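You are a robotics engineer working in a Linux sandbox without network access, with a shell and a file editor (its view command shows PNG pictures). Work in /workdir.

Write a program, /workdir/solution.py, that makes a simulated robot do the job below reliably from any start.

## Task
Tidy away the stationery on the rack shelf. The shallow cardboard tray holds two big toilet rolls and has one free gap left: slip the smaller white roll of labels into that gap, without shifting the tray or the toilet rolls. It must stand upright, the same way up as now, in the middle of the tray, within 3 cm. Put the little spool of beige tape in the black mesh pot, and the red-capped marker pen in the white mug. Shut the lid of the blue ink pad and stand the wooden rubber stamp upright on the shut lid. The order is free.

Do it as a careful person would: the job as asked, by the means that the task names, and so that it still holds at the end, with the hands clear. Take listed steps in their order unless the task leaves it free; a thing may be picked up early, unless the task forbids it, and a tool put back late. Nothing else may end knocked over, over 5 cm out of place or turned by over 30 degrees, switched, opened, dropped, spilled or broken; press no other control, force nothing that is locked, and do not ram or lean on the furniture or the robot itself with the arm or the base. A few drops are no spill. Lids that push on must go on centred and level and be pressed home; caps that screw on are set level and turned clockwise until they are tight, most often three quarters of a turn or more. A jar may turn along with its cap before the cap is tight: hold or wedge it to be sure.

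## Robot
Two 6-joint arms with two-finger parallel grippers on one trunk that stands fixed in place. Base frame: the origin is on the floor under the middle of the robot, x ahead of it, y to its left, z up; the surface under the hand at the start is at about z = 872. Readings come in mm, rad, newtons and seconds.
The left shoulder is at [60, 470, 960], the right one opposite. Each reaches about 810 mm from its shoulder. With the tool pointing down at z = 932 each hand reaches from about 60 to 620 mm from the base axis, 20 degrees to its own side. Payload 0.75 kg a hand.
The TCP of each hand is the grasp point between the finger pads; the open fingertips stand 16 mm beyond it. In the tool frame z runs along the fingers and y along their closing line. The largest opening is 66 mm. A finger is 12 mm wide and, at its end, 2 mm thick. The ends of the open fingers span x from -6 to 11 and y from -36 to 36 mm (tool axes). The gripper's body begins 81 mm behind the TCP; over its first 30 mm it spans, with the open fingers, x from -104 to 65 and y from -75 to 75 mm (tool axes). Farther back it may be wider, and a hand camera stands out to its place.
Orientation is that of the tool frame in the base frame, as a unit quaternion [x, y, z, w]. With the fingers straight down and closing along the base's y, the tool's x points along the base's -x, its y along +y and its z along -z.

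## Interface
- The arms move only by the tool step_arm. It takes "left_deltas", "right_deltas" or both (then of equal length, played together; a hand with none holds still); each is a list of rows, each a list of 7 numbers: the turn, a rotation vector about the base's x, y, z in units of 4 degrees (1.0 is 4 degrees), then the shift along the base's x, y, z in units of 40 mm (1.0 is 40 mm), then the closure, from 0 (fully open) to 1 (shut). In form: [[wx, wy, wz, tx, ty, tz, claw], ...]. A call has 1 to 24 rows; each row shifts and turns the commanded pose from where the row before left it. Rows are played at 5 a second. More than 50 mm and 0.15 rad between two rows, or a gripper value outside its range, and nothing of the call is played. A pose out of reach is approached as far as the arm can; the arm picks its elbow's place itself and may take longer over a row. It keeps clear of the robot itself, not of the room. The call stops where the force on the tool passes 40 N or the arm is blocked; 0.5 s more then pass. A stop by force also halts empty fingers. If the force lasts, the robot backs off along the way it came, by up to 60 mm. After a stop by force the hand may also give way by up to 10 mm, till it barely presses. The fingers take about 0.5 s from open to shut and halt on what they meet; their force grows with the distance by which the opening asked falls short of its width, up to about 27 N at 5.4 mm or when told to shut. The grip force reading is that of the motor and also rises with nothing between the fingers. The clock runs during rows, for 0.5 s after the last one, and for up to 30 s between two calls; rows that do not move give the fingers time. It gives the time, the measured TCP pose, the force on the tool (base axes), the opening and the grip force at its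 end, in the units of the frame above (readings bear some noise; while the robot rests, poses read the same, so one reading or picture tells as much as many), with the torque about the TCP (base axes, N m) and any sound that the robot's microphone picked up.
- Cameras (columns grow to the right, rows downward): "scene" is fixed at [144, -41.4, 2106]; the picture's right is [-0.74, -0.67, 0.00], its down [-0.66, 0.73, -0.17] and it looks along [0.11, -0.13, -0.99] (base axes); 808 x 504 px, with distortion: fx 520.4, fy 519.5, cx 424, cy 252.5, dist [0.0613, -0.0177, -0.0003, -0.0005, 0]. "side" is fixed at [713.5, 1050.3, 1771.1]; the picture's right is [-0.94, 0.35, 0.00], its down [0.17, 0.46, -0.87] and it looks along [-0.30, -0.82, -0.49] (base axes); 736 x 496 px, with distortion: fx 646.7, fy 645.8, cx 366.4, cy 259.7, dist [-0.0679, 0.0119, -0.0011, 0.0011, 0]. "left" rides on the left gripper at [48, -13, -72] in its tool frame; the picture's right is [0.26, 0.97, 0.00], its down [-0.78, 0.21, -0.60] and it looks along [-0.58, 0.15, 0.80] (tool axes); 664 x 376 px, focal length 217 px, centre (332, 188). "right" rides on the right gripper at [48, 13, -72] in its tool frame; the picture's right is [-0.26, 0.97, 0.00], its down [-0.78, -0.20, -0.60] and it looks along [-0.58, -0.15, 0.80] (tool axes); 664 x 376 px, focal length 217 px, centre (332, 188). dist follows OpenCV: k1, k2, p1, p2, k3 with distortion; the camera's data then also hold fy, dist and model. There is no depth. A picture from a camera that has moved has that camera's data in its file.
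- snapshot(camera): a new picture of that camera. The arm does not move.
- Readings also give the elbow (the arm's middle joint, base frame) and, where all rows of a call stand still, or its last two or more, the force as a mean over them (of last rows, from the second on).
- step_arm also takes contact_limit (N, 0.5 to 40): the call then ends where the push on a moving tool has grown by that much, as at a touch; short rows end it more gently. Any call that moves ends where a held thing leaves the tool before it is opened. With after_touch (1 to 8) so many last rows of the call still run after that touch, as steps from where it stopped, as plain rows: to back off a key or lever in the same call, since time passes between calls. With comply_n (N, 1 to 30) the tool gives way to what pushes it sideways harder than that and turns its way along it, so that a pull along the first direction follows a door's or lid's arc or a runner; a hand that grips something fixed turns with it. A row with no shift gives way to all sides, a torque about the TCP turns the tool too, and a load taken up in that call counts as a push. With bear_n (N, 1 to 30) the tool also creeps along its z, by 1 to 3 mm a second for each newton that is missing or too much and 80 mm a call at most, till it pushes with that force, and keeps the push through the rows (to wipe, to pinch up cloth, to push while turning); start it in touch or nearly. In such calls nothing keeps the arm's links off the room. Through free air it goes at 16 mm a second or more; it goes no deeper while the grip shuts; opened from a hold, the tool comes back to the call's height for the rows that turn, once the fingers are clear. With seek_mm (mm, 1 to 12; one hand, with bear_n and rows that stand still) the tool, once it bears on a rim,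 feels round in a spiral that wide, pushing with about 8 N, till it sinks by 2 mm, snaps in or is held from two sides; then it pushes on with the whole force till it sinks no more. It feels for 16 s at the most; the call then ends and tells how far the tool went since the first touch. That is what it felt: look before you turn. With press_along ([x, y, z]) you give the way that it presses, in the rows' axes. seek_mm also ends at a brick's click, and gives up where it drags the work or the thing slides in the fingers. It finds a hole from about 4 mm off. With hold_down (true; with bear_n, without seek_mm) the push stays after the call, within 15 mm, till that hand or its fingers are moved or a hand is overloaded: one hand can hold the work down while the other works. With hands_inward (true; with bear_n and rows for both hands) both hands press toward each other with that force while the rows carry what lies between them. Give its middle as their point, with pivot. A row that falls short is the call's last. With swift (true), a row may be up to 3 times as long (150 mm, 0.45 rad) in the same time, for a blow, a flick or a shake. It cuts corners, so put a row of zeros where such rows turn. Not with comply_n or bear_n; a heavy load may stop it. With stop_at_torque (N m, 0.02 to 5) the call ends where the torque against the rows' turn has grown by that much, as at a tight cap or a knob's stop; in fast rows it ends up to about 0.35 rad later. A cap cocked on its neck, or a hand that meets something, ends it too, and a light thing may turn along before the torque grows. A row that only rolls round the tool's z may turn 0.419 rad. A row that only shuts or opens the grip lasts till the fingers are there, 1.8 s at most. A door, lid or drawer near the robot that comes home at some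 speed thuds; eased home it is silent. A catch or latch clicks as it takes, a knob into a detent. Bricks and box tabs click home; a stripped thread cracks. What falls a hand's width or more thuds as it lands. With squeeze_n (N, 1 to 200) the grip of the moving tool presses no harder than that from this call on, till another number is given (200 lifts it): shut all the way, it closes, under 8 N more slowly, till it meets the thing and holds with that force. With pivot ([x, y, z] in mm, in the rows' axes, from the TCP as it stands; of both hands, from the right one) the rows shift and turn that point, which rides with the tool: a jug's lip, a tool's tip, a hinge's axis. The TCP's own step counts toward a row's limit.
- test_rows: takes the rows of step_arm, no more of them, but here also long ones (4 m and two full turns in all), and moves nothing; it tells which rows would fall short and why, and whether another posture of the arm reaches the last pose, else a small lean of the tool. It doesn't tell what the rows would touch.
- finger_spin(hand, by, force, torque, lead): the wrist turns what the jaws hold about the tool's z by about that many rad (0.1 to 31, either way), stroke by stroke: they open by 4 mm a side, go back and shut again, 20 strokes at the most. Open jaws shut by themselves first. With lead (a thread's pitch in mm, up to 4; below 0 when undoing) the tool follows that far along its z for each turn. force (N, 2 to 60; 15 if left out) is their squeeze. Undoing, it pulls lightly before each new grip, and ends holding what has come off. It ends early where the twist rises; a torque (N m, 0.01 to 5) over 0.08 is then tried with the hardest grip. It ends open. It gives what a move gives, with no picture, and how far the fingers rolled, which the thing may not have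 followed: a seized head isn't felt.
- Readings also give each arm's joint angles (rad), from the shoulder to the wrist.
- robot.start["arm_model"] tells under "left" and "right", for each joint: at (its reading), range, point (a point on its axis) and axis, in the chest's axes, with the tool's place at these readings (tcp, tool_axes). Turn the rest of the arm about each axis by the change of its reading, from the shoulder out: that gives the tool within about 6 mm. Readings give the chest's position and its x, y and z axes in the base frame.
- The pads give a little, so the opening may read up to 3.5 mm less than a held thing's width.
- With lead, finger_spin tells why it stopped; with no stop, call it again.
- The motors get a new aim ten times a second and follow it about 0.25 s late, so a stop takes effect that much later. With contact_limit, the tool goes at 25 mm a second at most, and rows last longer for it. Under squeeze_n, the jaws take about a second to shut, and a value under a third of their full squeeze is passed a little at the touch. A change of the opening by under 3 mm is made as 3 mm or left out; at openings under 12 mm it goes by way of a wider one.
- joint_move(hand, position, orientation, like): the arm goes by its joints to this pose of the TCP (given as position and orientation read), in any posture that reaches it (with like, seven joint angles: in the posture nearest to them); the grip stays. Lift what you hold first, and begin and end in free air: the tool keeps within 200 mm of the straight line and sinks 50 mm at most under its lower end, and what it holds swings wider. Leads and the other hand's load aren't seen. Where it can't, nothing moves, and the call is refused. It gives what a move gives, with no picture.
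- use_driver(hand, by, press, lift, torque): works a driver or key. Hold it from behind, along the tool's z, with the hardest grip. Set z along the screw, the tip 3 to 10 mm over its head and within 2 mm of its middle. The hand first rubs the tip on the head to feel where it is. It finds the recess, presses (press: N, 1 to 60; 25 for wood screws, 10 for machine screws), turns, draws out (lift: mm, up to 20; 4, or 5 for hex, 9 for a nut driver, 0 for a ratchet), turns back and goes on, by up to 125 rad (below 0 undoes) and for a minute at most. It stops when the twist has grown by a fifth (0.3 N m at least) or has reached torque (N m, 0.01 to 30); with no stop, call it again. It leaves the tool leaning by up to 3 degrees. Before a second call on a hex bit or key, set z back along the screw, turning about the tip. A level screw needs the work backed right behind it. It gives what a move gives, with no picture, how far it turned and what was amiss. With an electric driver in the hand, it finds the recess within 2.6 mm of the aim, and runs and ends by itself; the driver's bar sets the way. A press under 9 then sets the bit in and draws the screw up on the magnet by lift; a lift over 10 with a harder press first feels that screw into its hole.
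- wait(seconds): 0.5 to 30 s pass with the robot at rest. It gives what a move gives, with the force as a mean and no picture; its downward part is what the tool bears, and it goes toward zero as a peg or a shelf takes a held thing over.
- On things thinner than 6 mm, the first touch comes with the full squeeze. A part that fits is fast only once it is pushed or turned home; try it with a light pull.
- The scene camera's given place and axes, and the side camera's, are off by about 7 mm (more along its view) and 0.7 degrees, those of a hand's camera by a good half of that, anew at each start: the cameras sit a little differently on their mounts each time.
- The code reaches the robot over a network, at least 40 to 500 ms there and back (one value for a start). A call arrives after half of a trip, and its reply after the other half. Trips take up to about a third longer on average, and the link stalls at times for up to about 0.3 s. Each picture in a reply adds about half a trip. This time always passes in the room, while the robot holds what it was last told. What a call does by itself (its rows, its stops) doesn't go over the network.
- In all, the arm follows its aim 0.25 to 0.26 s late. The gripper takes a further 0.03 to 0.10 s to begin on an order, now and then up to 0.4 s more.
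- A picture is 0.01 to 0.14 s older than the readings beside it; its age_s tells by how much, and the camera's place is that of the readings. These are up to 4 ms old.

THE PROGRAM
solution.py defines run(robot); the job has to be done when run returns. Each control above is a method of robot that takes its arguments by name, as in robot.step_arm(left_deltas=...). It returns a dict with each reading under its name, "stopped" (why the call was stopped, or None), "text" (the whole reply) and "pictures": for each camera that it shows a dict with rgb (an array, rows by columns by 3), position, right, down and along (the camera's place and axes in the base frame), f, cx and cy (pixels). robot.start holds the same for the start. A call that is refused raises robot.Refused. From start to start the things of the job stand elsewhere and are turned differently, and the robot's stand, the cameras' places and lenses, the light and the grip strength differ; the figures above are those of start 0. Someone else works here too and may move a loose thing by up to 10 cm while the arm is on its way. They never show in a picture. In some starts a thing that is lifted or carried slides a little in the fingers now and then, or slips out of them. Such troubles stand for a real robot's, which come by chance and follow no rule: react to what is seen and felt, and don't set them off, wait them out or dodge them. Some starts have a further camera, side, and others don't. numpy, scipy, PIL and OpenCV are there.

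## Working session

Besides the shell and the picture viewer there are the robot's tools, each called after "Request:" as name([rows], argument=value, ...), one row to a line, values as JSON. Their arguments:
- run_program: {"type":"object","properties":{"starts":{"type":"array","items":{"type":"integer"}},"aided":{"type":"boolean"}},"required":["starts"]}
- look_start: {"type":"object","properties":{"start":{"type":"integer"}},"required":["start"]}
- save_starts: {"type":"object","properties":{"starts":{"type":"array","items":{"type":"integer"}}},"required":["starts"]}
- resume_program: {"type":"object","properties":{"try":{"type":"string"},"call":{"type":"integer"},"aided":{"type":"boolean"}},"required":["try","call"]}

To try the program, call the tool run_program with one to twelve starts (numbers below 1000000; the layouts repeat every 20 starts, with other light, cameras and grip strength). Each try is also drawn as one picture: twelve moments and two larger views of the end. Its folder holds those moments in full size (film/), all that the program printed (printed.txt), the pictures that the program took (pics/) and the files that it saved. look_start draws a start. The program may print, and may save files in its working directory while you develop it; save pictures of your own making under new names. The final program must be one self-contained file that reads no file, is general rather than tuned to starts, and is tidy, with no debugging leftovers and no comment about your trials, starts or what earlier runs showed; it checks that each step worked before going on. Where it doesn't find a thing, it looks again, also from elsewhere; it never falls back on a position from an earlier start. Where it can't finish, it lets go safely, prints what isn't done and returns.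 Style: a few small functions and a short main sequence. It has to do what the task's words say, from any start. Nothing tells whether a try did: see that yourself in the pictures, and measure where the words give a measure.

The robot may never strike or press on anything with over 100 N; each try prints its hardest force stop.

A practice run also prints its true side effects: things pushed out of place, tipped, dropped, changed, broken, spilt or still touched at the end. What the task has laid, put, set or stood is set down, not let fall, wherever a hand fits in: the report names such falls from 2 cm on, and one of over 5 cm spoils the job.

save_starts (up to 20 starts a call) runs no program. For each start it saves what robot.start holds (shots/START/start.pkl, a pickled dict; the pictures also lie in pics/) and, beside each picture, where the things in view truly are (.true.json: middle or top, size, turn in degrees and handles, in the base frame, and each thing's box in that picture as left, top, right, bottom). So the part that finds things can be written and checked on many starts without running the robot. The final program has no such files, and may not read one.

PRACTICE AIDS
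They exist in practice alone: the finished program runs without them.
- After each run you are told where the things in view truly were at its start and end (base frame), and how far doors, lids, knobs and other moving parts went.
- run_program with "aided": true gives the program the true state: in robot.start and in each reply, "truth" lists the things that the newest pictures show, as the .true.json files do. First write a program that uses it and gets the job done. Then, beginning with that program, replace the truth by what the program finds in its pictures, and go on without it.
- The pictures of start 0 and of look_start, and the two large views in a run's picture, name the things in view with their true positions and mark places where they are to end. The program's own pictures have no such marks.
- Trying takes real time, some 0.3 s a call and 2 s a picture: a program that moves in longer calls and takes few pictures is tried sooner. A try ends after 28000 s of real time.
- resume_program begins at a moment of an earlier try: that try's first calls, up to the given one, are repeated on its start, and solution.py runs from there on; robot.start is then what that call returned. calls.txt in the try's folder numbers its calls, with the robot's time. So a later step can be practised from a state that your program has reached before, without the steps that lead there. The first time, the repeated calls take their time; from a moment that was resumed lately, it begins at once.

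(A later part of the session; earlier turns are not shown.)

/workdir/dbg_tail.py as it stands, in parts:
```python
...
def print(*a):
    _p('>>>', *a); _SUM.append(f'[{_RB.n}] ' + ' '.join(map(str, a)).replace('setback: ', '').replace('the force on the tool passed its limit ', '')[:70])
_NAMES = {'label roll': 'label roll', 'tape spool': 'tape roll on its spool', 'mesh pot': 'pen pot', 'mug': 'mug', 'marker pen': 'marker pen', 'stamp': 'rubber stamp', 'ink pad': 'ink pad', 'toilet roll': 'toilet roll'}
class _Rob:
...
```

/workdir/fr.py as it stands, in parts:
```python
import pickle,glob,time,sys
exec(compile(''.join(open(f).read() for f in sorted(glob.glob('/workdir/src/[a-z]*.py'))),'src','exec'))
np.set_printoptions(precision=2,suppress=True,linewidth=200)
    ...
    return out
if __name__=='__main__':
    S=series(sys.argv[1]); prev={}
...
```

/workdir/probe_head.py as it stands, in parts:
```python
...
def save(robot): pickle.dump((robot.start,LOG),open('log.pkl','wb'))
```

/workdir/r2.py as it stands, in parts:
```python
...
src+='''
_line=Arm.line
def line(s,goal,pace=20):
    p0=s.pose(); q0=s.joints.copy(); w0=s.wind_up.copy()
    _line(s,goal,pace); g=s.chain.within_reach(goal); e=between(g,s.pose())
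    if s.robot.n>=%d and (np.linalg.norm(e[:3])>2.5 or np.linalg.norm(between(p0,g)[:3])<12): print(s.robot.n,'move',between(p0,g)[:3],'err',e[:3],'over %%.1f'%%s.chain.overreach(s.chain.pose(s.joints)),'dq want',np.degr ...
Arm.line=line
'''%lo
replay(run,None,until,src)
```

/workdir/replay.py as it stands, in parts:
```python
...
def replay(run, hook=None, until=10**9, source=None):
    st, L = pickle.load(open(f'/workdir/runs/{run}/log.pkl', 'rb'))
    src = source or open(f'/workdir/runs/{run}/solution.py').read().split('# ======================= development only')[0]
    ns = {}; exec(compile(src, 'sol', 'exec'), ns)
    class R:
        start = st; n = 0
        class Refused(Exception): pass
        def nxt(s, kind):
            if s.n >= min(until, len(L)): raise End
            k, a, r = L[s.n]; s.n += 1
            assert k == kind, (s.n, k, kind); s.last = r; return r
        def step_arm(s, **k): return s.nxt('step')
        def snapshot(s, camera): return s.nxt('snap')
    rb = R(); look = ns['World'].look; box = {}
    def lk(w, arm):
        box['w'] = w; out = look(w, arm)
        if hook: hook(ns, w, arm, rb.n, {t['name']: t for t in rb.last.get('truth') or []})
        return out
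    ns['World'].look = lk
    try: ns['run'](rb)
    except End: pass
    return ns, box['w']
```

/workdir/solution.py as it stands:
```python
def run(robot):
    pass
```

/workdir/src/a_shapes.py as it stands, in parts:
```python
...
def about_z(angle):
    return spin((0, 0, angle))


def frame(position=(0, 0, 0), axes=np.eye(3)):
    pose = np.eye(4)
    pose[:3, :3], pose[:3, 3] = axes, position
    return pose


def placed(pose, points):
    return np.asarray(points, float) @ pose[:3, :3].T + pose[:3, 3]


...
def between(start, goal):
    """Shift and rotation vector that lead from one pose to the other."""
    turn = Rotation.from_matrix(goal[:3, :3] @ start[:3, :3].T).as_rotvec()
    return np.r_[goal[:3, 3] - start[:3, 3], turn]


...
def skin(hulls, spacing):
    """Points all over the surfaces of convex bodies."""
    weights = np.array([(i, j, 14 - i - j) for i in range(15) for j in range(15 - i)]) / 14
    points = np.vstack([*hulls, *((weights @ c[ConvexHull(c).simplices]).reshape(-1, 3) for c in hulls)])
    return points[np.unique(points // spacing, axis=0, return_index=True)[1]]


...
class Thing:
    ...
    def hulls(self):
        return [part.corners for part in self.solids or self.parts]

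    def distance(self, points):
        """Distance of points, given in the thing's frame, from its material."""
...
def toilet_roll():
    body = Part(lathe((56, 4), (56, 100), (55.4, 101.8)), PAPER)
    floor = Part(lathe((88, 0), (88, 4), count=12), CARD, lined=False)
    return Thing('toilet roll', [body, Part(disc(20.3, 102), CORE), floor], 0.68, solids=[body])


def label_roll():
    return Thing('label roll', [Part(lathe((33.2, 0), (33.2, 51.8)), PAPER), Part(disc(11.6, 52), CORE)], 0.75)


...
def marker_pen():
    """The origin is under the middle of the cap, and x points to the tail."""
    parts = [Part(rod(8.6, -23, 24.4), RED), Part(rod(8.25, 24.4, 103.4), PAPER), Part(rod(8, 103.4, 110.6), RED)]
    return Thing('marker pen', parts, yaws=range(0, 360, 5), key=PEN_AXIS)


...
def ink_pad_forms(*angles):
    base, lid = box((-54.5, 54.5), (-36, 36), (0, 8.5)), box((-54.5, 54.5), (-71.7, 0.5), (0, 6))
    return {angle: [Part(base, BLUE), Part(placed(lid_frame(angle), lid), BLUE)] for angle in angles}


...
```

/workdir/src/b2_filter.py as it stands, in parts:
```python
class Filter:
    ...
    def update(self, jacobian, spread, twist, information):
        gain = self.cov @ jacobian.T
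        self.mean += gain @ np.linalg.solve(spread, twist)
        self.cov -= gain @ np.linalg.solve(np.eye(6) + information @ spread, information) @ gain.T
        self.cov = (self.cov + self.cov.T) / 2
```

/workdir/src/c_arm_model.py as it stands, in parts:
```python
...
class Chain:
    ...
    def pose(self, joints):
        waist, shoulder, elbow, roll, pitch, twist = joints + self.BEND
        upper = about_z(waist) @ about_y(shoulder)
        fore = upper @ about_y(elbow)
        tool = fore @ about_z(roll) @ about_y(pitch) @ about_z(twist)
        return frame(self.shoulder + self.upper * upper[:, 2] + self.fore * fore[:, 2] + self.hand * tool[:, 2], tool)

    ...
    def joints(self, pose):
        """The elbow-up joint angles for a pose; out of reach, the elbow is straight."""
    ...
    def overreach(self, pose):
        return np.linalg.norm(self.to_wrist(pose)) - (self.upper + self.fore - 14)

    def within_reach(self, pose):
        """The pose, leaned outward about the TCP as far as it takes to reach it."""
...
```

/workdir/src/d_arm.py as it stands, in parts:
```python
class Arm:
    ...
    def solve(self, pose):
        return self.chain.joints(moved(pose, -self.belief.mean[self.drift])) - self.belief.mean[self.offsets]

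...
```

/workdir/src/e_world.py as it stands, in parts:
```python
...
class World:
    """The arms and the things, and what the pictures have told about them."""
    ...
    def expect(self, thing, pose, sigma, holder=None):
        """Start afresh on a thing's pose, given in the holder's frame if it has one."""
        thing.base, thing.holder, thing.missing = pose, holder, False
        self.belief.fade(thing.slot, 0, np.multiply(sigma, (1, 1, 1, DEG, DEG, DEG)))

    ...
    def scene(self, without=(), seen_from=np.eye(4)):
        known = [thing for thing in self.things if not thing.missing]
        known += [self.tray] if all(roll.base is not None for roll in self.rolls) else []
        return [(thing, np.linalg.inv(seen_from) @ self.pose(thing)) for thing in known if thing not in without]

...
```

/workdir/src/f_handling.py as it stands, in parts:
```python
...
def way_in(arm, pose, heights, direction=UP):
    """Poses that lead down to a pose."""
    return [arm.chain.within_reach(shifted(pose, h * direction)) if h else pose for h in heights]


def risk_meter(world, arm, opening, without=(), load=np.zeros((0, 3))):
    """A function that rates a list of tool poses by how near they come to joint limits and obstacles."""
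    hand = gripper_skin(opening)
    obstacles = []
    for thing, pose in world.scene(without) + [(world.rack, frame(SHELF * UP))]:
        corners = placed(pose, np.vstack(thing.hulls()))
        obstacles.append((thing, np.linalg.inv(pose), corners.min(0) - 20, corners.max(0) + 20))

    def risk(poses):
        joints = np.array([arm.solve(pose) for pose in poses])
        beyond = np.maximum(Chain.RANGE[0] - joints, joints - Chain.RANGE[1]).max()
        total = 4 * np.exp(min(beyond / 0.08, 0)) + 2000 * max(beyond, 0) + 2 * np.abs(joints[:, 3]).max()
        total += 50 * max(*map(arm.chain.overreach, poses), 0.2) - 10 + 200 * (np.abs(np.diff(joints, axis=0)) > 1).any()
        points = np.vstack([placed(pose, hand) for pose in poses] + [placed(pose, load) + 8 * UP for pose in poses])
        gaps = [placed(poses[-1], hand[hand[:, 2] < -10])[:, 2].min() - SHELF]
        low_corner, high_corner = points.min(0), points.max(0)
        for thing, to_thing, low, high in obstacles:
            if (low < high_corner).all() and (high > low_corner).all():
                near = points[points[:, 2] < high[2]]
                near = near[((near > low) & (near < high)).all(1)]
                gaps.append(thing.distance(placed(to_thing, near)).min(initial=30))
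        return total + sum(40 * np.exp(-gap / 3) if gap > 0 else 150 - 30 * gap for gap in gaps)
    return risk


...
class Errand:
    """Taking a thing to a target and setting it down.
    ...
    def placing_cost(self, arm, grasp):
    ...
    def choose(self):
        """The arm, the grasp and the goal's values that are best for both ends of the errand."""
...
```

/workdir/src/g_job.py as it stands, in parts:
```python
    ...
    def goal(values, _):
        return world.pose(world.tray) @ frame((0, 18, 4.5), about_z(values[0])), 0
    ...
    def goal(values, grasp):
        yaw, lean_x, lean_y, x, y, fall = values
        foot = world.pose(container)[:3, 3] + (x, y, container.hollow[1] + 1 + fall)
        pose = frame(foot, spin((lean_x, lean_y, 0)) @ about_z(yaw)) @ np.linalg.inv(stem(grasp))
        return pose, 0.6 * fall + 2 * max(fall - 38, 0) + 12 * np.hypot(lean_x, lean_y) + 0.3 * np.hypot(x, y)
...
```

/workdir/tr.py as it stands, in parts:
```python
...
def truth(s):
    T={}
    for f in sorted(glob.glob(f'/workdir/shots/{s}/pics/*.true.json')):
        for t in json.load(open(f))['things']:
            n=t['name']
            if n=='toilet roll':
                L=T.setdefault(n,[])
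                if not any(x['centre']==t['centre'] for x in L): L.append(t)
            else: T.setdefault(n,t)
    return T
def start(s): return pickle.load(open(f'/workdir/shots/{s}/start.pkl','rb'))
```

```bash
cd /workdir
cat > r3.py <<'EOF'
from replay import *
import io,contextlib
for run in sys.argv[1:]:
    src=open(f'/workdir/runs/{run}/solution.py').read().split('# ======================= development only')[0]
    src+='''
REC=[]
_line=Arm.line
def line(s,goal,pace=20):
    p0=s.pose(); q0=s.joints.copy(); w0=s.wind_up.copy()
    _line(s,goal,pace); g=s.chain.within_reach(goal); e=between(g,s.pose())
    REC.append(np.r_[s.robot.n,between(p0,g)[:3],e[:3],np.degrees(s.joints),np.degrees(s.solve(g)-q0),np.degrees(s.joints-s.solve(g)),np.degrees(w0),np.degrees(s.wind_up)])
Arm.line=line
'''
    with contextlib.redirect_stdout(io.StringIO()):
        ns,w=replay(run,None,260,src)
    np.save(f'my/rec_{run}.npy',np.array(ns['REC']))
EOF
export OMP_NUM_THREADS=1; (python r3.py 009_start0 009_start1 009_start3 010_start2 010_start4 > /tmp/r3a.txt 2>&1 &) ; (python r3.py 010_start5 010_start6 010_start7 010_start8 > /tmp/r3b.txt 2>&1 &)
cat > pb.py <<'EOF'
"""planning benchmark from the true layouts: python pb.py steps starts [nudge seed]"""
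import pickle,sys,glob,json,time,numpy as np
np.set_printoptions(precision=2,suppress=True,linewidth=200)
ns={}; exec(compile(''.join(open(f).read() for f in sorted(glob.glob('/workdir/src/[a-z]*.py'))),'sol','exec'),ns); RUN=ns.pop('run'); globals().update(ns)
def truth(s):
    T={}
    for f in sorted(glob.glob(f'/workdir/shots/{s}/pics/*.true.json')):
        for t in json.load(open(f))['things']:
            if 'centre' in t: T[(t['name'],tuple(t['centre']))]=t
    return list(T.values())
class Rob:
    def __init__(s,st): s.start=st
def build(s):
    st=pickle.load(open(f'/workdir/shots/{s}/start.pkl','rb')); w=World(Rob(st)); T=truth(s)
    def get(n): return [t for t in T if t['name']==n]
    def put(th,t,off=0,dy=0): w.expect(th,frame((*t['centre'][:2],SHELF),about_z((t['yaw']+dy)*DEG))@frame((off,0,0)),np.zeros(6))
    for r,t in zip(w.rolls,get('toilet roll')): put(r,t)
    put(w.labels,get('label roll')[0]); put(w.tape,get('tape roll on its spool')[0]); put(w.pot,get('pen pot')[0]); put(w.mug,get('mug')[0],-19)
    put(w.pen,get('marker pen')[0],-43.8,180); put(w.stamp,get('rubber stamp')[0]); put(w.pad,get('ink pad')[0])
    return w
def nudge(w,th,rng):
    for _ in range(100):
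        a=rng.uniform(0,2*np.pi); p=w.pose(th); p=frame(p[:3,3]+rng.uniform(50,100)*np.array([np.cos(a),np.sin(a),0]),about_z(rng.uniform(-.5,.5))@p[:3,:3])
        pts=placed(p,skin(th.hulls(),8))
        if pts[:,0].min()>200 and all(o.distance(placed(np.linalg.inv(q),pts)).min()>3 for o,q in w.scene([th])+[(w.rack,frame(SHELF*UP))]): break
    w.expect(th,p,np.zeros(6))
OUT=[]
def fake_run(e):
    t0=time.time()
    try: arm,g,v=e.choose()
    except Setback as s: OUT.append('FAIL'); return
    w=e.world; P=w.pose(e.thing)@g; pick=ns['risk_meter'](w,arm,e.opening,[e.thing])(way_in(arm,P,PICK_HEIGHTS)); pl=e.placing_cost(arm,g)(v); Q=e.goal(v,g)[0]@g
    tl=lambda P: np.degrees(np.arccos(-P[2,2]))
    OUT.append(f'{arm.side[0]} pick {pick:.0f} t{tl(P):.0f} o{arm.chain.overreach(P):.0f} | place {pl:.0f} t{tl(Q):.0f} o{arm.chain.overreach(Q):.0f} q{np.degrees(arm.solve(Q)).round().astype(int)} v{v} {time.time()-t0:.0f}s')
Errand.run=fake_run
if __name__=='__main__':
    steps=sys.argv[1].split(','); starts=eval(sys.argv[2]); seed=int(sys.argv[3]) if len(sys.argv)>3 else 0
    for s in starts:
        w=build(s); rng=np.random.default_rng(seed*100+s)
        for name,th,f in (('labels',w.labels,put_labels_in_gap),('tape',w.tape,put_tape_in_pot),('stamp',w.stamp,stand_stamp_on_lid),('pen',w.pen,put_pen_in_mug)):
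            if name=='stamp': w.pad.parts=ink_pad_forms(0)[0]
            if name in steps:
                if seed: nudge(w,th,rng)
                OUT.clear(); f(w); print(s,name,*OUT,flush=True)
            if name=='labels': w.expect(th,w.pose(w.tray)@frame((0,15,4)),np.zeros(6))
            if name=='tape': th.missing=True
            if name=='stamp': w.expect(th,w.pose(w.pad)@frame((0,0,15)),np.zeros(6))
EOF
python - <<'EOF'
import sys; sys.argv=['x']
exec(open('/workdir/pb.py').read().split("if __name__")[0])
import replay
# check the model conventions against a tracked run
ns2,w2=replay.replay('010_start6',None,14)
w=build(6)
for a,b in zip(w.things,w2.things):
    if b.base is not None: A,B=w.pose(a),w2.pose(b); print(a.name,A[:2,3],np.degrees(np.arctan2(A[1,0],A[0,0])).round(),B[:2,3],np.degrees(np.arctan2(B[1,0],B[0,0])).round())
EOF
```

```text
toilet roll [ 470. -224.] -90.0 [ 467.6 -404.1] 0.0
toilet roll [ 470. -404.] -90.0 [ 467.5 -223.4] 0.0
ink pad [367.  23.] 11.0 [363.3  25.7] 11.0
label roll [ 340. -343.] 94.0 [ 337.3 -342.8] 0.0
mug [ 503.2 -576. ] 109.0 [ 499.8 -574.3] 0.0
mesh pot [540. -62.] -112.0 [537.1 -61.4] -0.0
tape spool [ 274. -203.] 37.0 [ 270.9 -202.7] 0.0
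marker pen [ 410.3 -594.5] 97.0 [ 408.  -593.5] 97.0
stamp [303. -54.] 4.0 [300.1 -52.9] 5.0
```

```bash
cd /workdir && for i in $(seq 56); do pgrep -f r3.py >/dev/null || break; sleep 10; done; cat /tmp/r3a.txt /tmp/r3b.txt | tail; python - <<'EOF'
import numpy as np,glob
np.set_printoptions(precision=2,suppress=True,linewidth=200)
D=np.vstack([np.load(f) for f in glob.glob('/workdir/my/rec_*.npy')]); print(D.shape)
mv=D[:,1:4]; e=D[:,4:7]; q=D[:,7:13]; want=D[:,13:19]; qe=D[:,19:25]; w0=D[:,25:31]; w1=D[:,31:37]
ok=np.linalg.norm(e,axis=1)<15
for lo,hi in ((30,40),(40,45),(45,52),(52,60),(60,75),(75,100),(100,125),(125,170)):
    m=ok&(q[:,2]>=lo)&(q[:,2]<hi); out=[]
    for k in (m&(mv[:,2]<-8),m&(mv[:,2]>8),m&(np.linalg.norm(mv,axis=1)<8)):
        out.append('n%3d z %5.2f±%.2f xy %.2f e3 %5.2f±%.2f'%(k.sum(),e[k,2].mean(),e[k,2].std(),np.sqrt((e[k,:2]**2).sum(1).mean()),qe[k,2].mean(),qe[k,2].std()) if k.any() else ' '*40)
    print(lo,hi,' | '.join(out))
m=ok&(q[:,2]<52)
X=np.c_[np.ones(m.sum()),(w1-w0)[m][:,1:3],want[m][:,1:3]]
for j in (1,2):
    c=np.linalg.lstsq(X,qe[m,j],rcond=None)[0]; print(j,c,qe[m,j].std(),(qe[m,j]-X@c).std())
EOF
```

```text
(764, 37)
30 40 n 71 z  0.55±3.77 xy 1.30 e3  0.45±0.83 | n 48 z -0.72±3.84 xy 1.61 e3 -0.56±0.96 | n120 z -0.06±3.57 xy 1.18 e3 -0.14±0.72
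40 45 n 15 z  0.32±2.20 xy 1.01 e3  0.26±0.79 |                                          | n 13 z -0.10±2.43 xy 0.89 e3  0.09±0.54
45 52 n  5 z  1.36±2.26 xy 1.34 e3 -0.02±0.54 | n  2 z -0.42±0.21 xy 0.76 e3 -0.37±0.17 | n  4 z  3.11±2.48 xy 1.32 e3 -0.04±0.24
52 60 n  9 z  0.30±1.69 xy 1.53 e3 -0.09±0.36 | n  2 z  1.57±0.55 xy 0.45 e3 -0.20±0.08 | n 10 z  0.10±2.76 xy 1.22 e3  0.13±0.51
60 75 n 20 z  0.69±1.37 xy 1.10 e3  0.02±0.36 | n 14 z -1.92±3.26 xy 1.35 e3  0.19±0.56 | n 17 z -0.10±2.04 xy 0.99 e3  0.11±0.30
75 100 n 93 z  0.58±1.23 xy 1.16 e3 -0.07±0.29 | n 45 z -0.85±1.50 xy 1.25 e3  0.06±0.28 | n 46 z  0.78±1.87 xy 1.17 e3  0.00±0.22
100 125 n 67 z  0.29±0.91 xy 1.04 e3 -0.05±0.19 | n 41 z -0.87±1.39 xy 1.18 e3  0.07±0.23 | n 24 z  0.13±1.07 xy 1.06 e3 -0.01±0.15
125 170 n 47 z  0.27±1.05 xy 0.92 e3 -0.05±0.20 | n 16 z -1.98±1.84 xy 1.82 e3  0.24±0.26 | n 29 z  0.49±1.06 xy 0.94 e3 -0.01±0.21
1 [ 0.03 -0.03 -0.02 -0.09 -0.03] 0.44664516728288683 0.3771280150299139
2 [-0.03  0.18  0.57  0.11  0.04] 0.8520183814827271 0.6945516387516967
```

```bash
cd /workdir && cat > nud.py <<'EOF'
import pickle,glob,sys,numpy as np
for f in sorted(sum((glob.glob(f'/workdir/runs/{p}*/log.pkl') for p in sys.argv[1:]),[])):
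    st,L=pickle.load(open(f,'rb')); last={}; held=-9; out=[]; pos={}
    for n,(k,a,r) in enumerate(L,1):
        if k=='step':
            for s in ('left','right'):
                if s+'_deltas' in a:
                    pos=np.array(r[s+'_position'])
                    if a[s+'_deltas'][-1][6]==1 and r[s+'_grip_width']>2.5: held=n
            if 'left the tool' in r['text'] or 'thud' in r['text']: out.append(f"[{n}]{'SLIP' if 'left the tool' in r['text'] else 'thud'}@z{pos[2]-872:.0f}")
        for t in r.get('truth') or []:
            if t['name'] in ('label roll','tape roll on its spool','pen pot','marker pen','mug','rubber stamp','ink pad'):
                c=np.array(t['centre'])
                if t['name'] in last:
                    n0,c0,y0=last[t['name']]
                    if np.linalg.norm(c-c0)>6 and (held<n0-1 or t['name'] in ('pen pot','mug','ink pad')): out.append(f"[{n0}-{n}]{t['name'][:9]} {np.linalg.norm(c-c0):.0f}mm {(t['yaw']-y0+180)%360-180:.0f}deg")
                last[t['name']]=(n,c,t['yaw'])
    print(f.split('/')[-2],'; '.join(out)[:420])
EOF
python nud.py 006 007 008 009 010; grep -n -B7 -m1 "ink pad has moved" runs/010_start4/dbg.txt | grep -v " T " | cut -c1-160
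```

```text
006_start9 [13-14]label rol 51mm 3deg; [14-15]label rol 10mm 0deg; [119-120]label rol 28mm 0deg; [209]thud@z154; [208-209]tape roll 98mm 8deg; [350]thud@z34
271-   [300] settle x1 err [ 0.4 -1.4 -0.1] F[ 14. -20.   2.]
272-[301] l3 [433.  73. 990.] w27 1s: stam .75/.8 ink  .71/.4@0 mesh .80/.3
274-   [303] settle x2 err [ 0.4  0.3 -0.5] F[-10.  12.  -1.]
275-[304] l3 [435.  74. 960.] w27 1s: stam .68/.8 !ink  .28/.5@0
277:>>> setback: the ink pad has movedTraceback (most recent call last):
  File "/workdir/nud.py", line 4, in <module>
    for n,(k,a,r) in enumerate(L,1):
          ^^^^^^^
ValueError: too many values to unpack (expected 3)
```

```bash
cd /workdir && sed -i 's/for n,(k,a,r) in enumerate(L,1):/for n,(k,a,r,*_) in enumerate(L,1):/' nud.py; python nud.py 007 008 009 010 2>&1 | grep -v 009_start2;  python -c "
import cv2,numpy as np
ims=[cv2.imread(f'runs/010_start4/ov_{n}.jpg') for n in (301,304)]
cv2.imwrite('my/a.jpg',np.hstack(ims))
"
```

```text
Traceback (most recent call last):
  File "/workdir/nud.py", line 11, in <module>
    for t in r.get('truth') or []:
             ^^^^^
AttributeError: 'numpy.ndarray' object has no attribute 'get'
```

View /workdir/my/a.jpg

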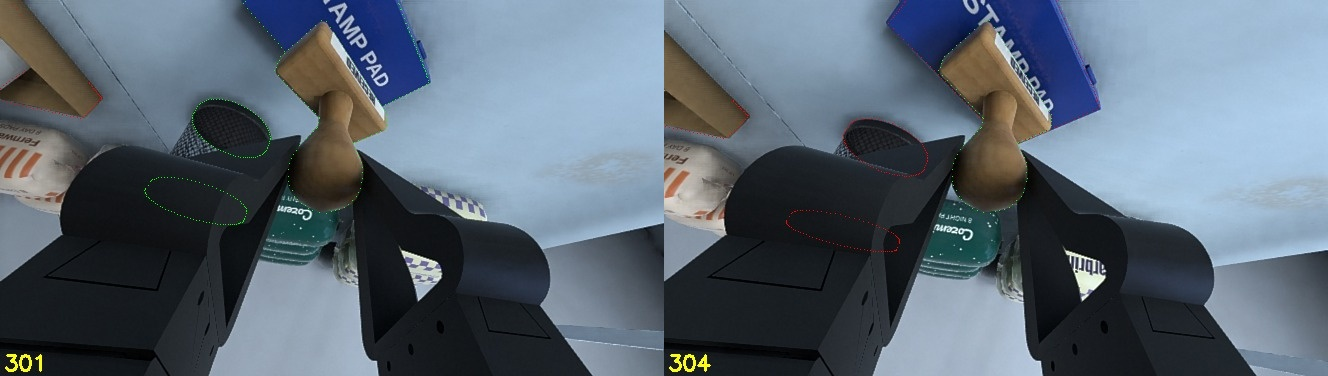

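```bash
cd /workdir && python nud.py 009 010 2>&1 | grep -v 009_start2; python nud.py 009_start2 | cut -c1-200; ls runs | tr '\n' ' '
```

```text
009_start0 [107]thud@z35
009_start1 [103]thud@z34
009_start3 [20-21]label rol 64mm -1deg; [21-22]label rol 12mm 0deg; [22-23]label rol 18mm 0deg; [94]SLIP@z99; [108]thud@z35
010_start2 [34]SLIP@z182; [127]thud@z34; [182-183]marker pe 60mm 0deg; [183-184]marker pe 8mm -1deg
010_start4 [262]thud@z31
010_start5 [23-24]label rol 70mm 14deg; [121]thud@z35
010_start6 [93]thud@z33
010_start7 [97]thud@z37
010_start8 [127]SLIP@z205; [207-208]ink pad 96mm -24deg
009_start2 [23-24]label rol 63mm 4deg; [46]SLIP@z134; [130-131]pen pot 14mm 0deg; [135-136]pen pot 7mm 1deg; [149-150]pen pot 13mm 2deg; [171-172]pen pot 14mm -2deg; [178-179]pen pot 8mm 0deg; [179-18
002_start0 003_start0 003_start3 003_start9 004_start9 005_start1 005_start11 005_start12 005_start13 005_start15 005_start16 005_start3 005_start5 005_start7 005_start9 006_start9 007_start3 007_start9 008_start3 008_start9 009_start0 009_start1 009_start2 009_start3 010_start2 010_start4 010_start5 010_start6 010_start7 010_start8 011_start8 012_start8 013_start8 
```

```bash
cd /workdir && python - <<'EOF'
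import pickle,cv2,numpy as np
st,L=pickle.load(open('runs/010_start8/log.pkl','rb'))
def im(n): r=L[n-1][2]; return list(r['pictures'].values())[0]['rgb'][:,:,::-1]
g=lambda a:(255*(a/255.)**0.6).astype(np.uint8)
a=cv2.resize(g(im(205)[0:130,200:480]),None,fx=3,fy=3,interpolation=cv2.INTER_CUBIC)
b=cv2.resize(g(im(219)[0:190,200:480]),None,fx=3,fy=3,interpolation=cv2.INTER_CUBIC)
c=cv2.resize(g(im(251)[0:190,200:480]),None,fx=3,fy=3,interpolation=cv2.INTER_CUBIC)
d=cv2.resize(g(im(202)[0:130,200:480]),None,fx=3,fy=3,interpolation=cv2.INTER_CUBIC)
cv2.imwrite('my/a.jpg',np.hstack([np.vstack([a,b]),np.vstack([d,c])]))
EOF
```

```text
(no output)
```

View /workdir/my/a.jpg

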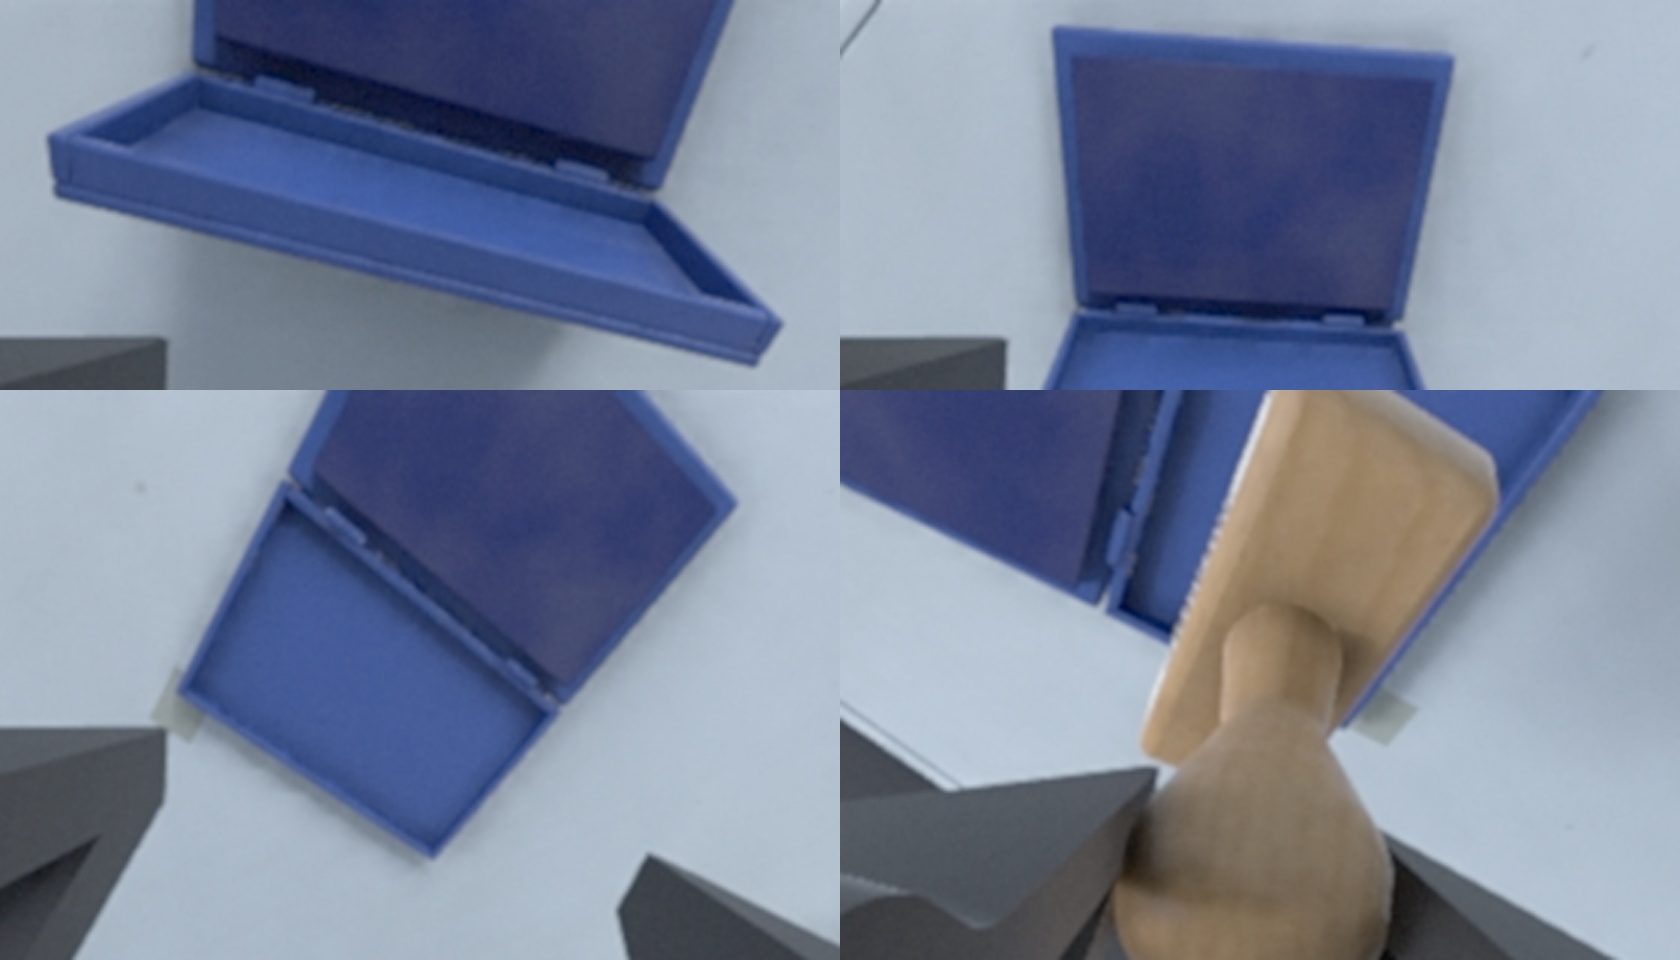

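```bash
cd /workdir && for s in 8 6 2; do echo start $s; awk '/== label/{n++} n' runs/010_start$s/dbg.txt | awk '/== tape/{exit} 1' | tail -22 | head -16 | cut -c1-150 | grep -v "^\[" | tail -9; done; sed -n '104,126p' runs/010_start8/dbg.txt | cut -c1-150
```

```text
start 8
        T labe [ 429. -279.  977.] tilt 1/0 err [-2.  -1.   0.2] | toil [ 470. -370.  925.] tilt 0/0 err [-1.5 -1.5 -0.1]
   [42] settle x1 err [-0.2 -0.7  0.8] F[4. 3. 7.]
        T labe [ 440. -281.  942.] tilt 0/0 err [-2.2 -0.7  0.4] | toil [ 470. -370.  925.] tilt 0/0 err [-1.4 -1.1 -0.1]
   [44] settle x1 err [ 0.9 -0.2  0.1] F[4. 3. 6.]
        T labe [ 449. -280.  914.] tilt 0/0 err [-1.4 -1.4  0. ] | toil [ 470. -370.  925.] tilt 0/0 err [-1.4 -1.1 -0.1]
   [46] settle x1 err [-0.8  0.6 -0.1] F[3. 3. 8.]
   [47] grip 38 -> 38.2
   [50] grip 66.0 -> 65.9
        T labe [ 447. -278.  902.] tilt 0/2 err [-1.  -1.5  0.8] | toil [ 470. -370.  925.] tilt 0/0 err [-1.3 -1.6 -0.1]
start 6
   [30] settle x1 err [-1.1 -1.1  0.1] F[1. 1. 5.]
        T labe [ 428. -314.  977.] tilt 0/1 err [-2.3 -0.6  1.2] | toil [ 470. -404.  925.] tilt 0/0 err [-2.4 -0.5 -0.3]
   [32] settle x1 err [ 0.3  0.2 -1. ] F[1. 1. 5.]
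        T labe [ 439. -313.  941.] tilt 0/0 err [-2.3 -0.3 -0.1] | toil [ 470. -404.  925.] tilt 0/0 err [-2.4 -0.4 -0.3]
   [34] settle x1 err [0.1 0.9 1.5] F[1. 2. 5.]
        T labe [ 448. -313.  916.] tilt 1/0 err [-2.1 -0.1 -0.3] | toil [ 470. -404.  925.] tilt 0/0 err [-2.  -0.1 -0.2]
   [37] settle x2 err [ 0.1 -0.2 -0.1] F[-9. -3.  1.]
   [38] grip 38 -> 38.2
   [41] grip 66.0 -> 65.9
start 2
   [61] settle x1 err [-1.1 -0.3  1.4] F[1. 2. 6.]
        T labe [ 429. -295.  978.] tilt 1/0 err [5.2 1.3 0.5] | toil [ 470. -386.  925.] tilt 0/0 err [ 6.4  1.7 -0.2]
   [64] settle x2 err [-0.5  0.7 -0.5] F[ 6.  3. -1.]
        T labe [ 440. -294.  941.] tilt 1/1 err [5.1 1.5 1.2] | toil [ 470. -386.  925.] tilt 0/0 err [ 6.6  1.8 -0.2]
   [66] settle x1 err [-0.4 -0.1  0.5] F[3. 2. 5.]
        T labe [ 448. -296.  914.] tilt 1/0 err [5.7 1.7 1.1] | toil [ 470. -386.  925.] tilt 0/0 err [ 6.6  1.8 -0.2]
   [69] settle x2 err [0.1 0.2 1.2] F[-12.  -6.   5.]
   [70] grip 38 -> 38.4
   [73] grip 66.0 -> 66.0
        T tape [ 274. -160.  904.] tilt 0/1 err [-1.9 -0.3  0.6] | mesh [533. -31. 921.] tilt 0/0 err [-0.9  0.5 -0.1]
[116] r3 [ 510.   40. 1038.] w6 1s: tape .63/.8 mesh .57/.9
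        T tape [ 513.   58. 1005.] tilt 30/31 err [-2.5 -0.5  1.3] | mesh [533. -31. 921.] tilt 0/0 err [-2.   0.9 -0.1]
      plan 23.0 [-0.27, 0.06, -0.05, 1.68, 2.12, 27.39]
   [119] settle x1 err [-1.4 -0.4 -0.1] F[1. 1. 4.]
[120] r3 [ 531.  -29. 1075.] w6 1s: tape .71/.8
        T tape [ 537.  -23. 1038.] tilt 13/13 err [-0.7 -1.1 -0.5] | mesh [533. -31. 921.] tilt 0/0 err [-2.   0.9 -0.1]
>>> setback: something holds the hand up
[126] r3 [ 467.   37. 1078.] w6 1s: tape .71/.8 mesh .68/1.0
        T tape [ 468.   54. 1045.] tilt 28/28 err [-1.7  0.9 -1.3] | mesh [533. -31. 921.] tilt 0/0 err [-3.1  1.1 -0.1]
      plan 20.8 [-0.27, 0.01, -0.02, 1.42, 0.98, 25.44]
   [127] t=251.0 heard: thud | stopped in row 4 (right hand): the held thing left the tool; the commanded pose is now the measured one
>>> setback: the tape spool has slipped out of the fingers
>>> setback: the tape spool has to be taken again
   [128] grip 66.0 -> 65.9
[130] r3 [ 469.  -32. 1055.] w66 5s: toil .76/.4 mesh .68/1.0
        T tape [335. -32. 892.] tilt 152/17 err [167.1  43.1 149.5] | mesh [533. -31. 921.] tilt 0/0 err [-2.1  0.2 -0. ]
      area 0
[132] r3 [ 472.  -34. 1043.] w66 7s: toil .71/.3 mesh .65/1.0
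        T tape [335. -32. 892.] tilt 152/17 err [167.1  43.1 149.5] | mesh [533. -31. 921.] tilt 0/0 err [-2.2  0.1  0. ]
      area 0
[134] r3 [ 420.  -90. 1120.] w66 9s: toil .74/.3 toil .73/.9 labe .61/.7 mesh .73/1.0
        T tape [335. -32. 892.] tilt 152/17 err [167.1  43.1 149.5] | mesh [533. -31. 921.] tilt 0/0 err [-2.1 -0.5  0. ]
```

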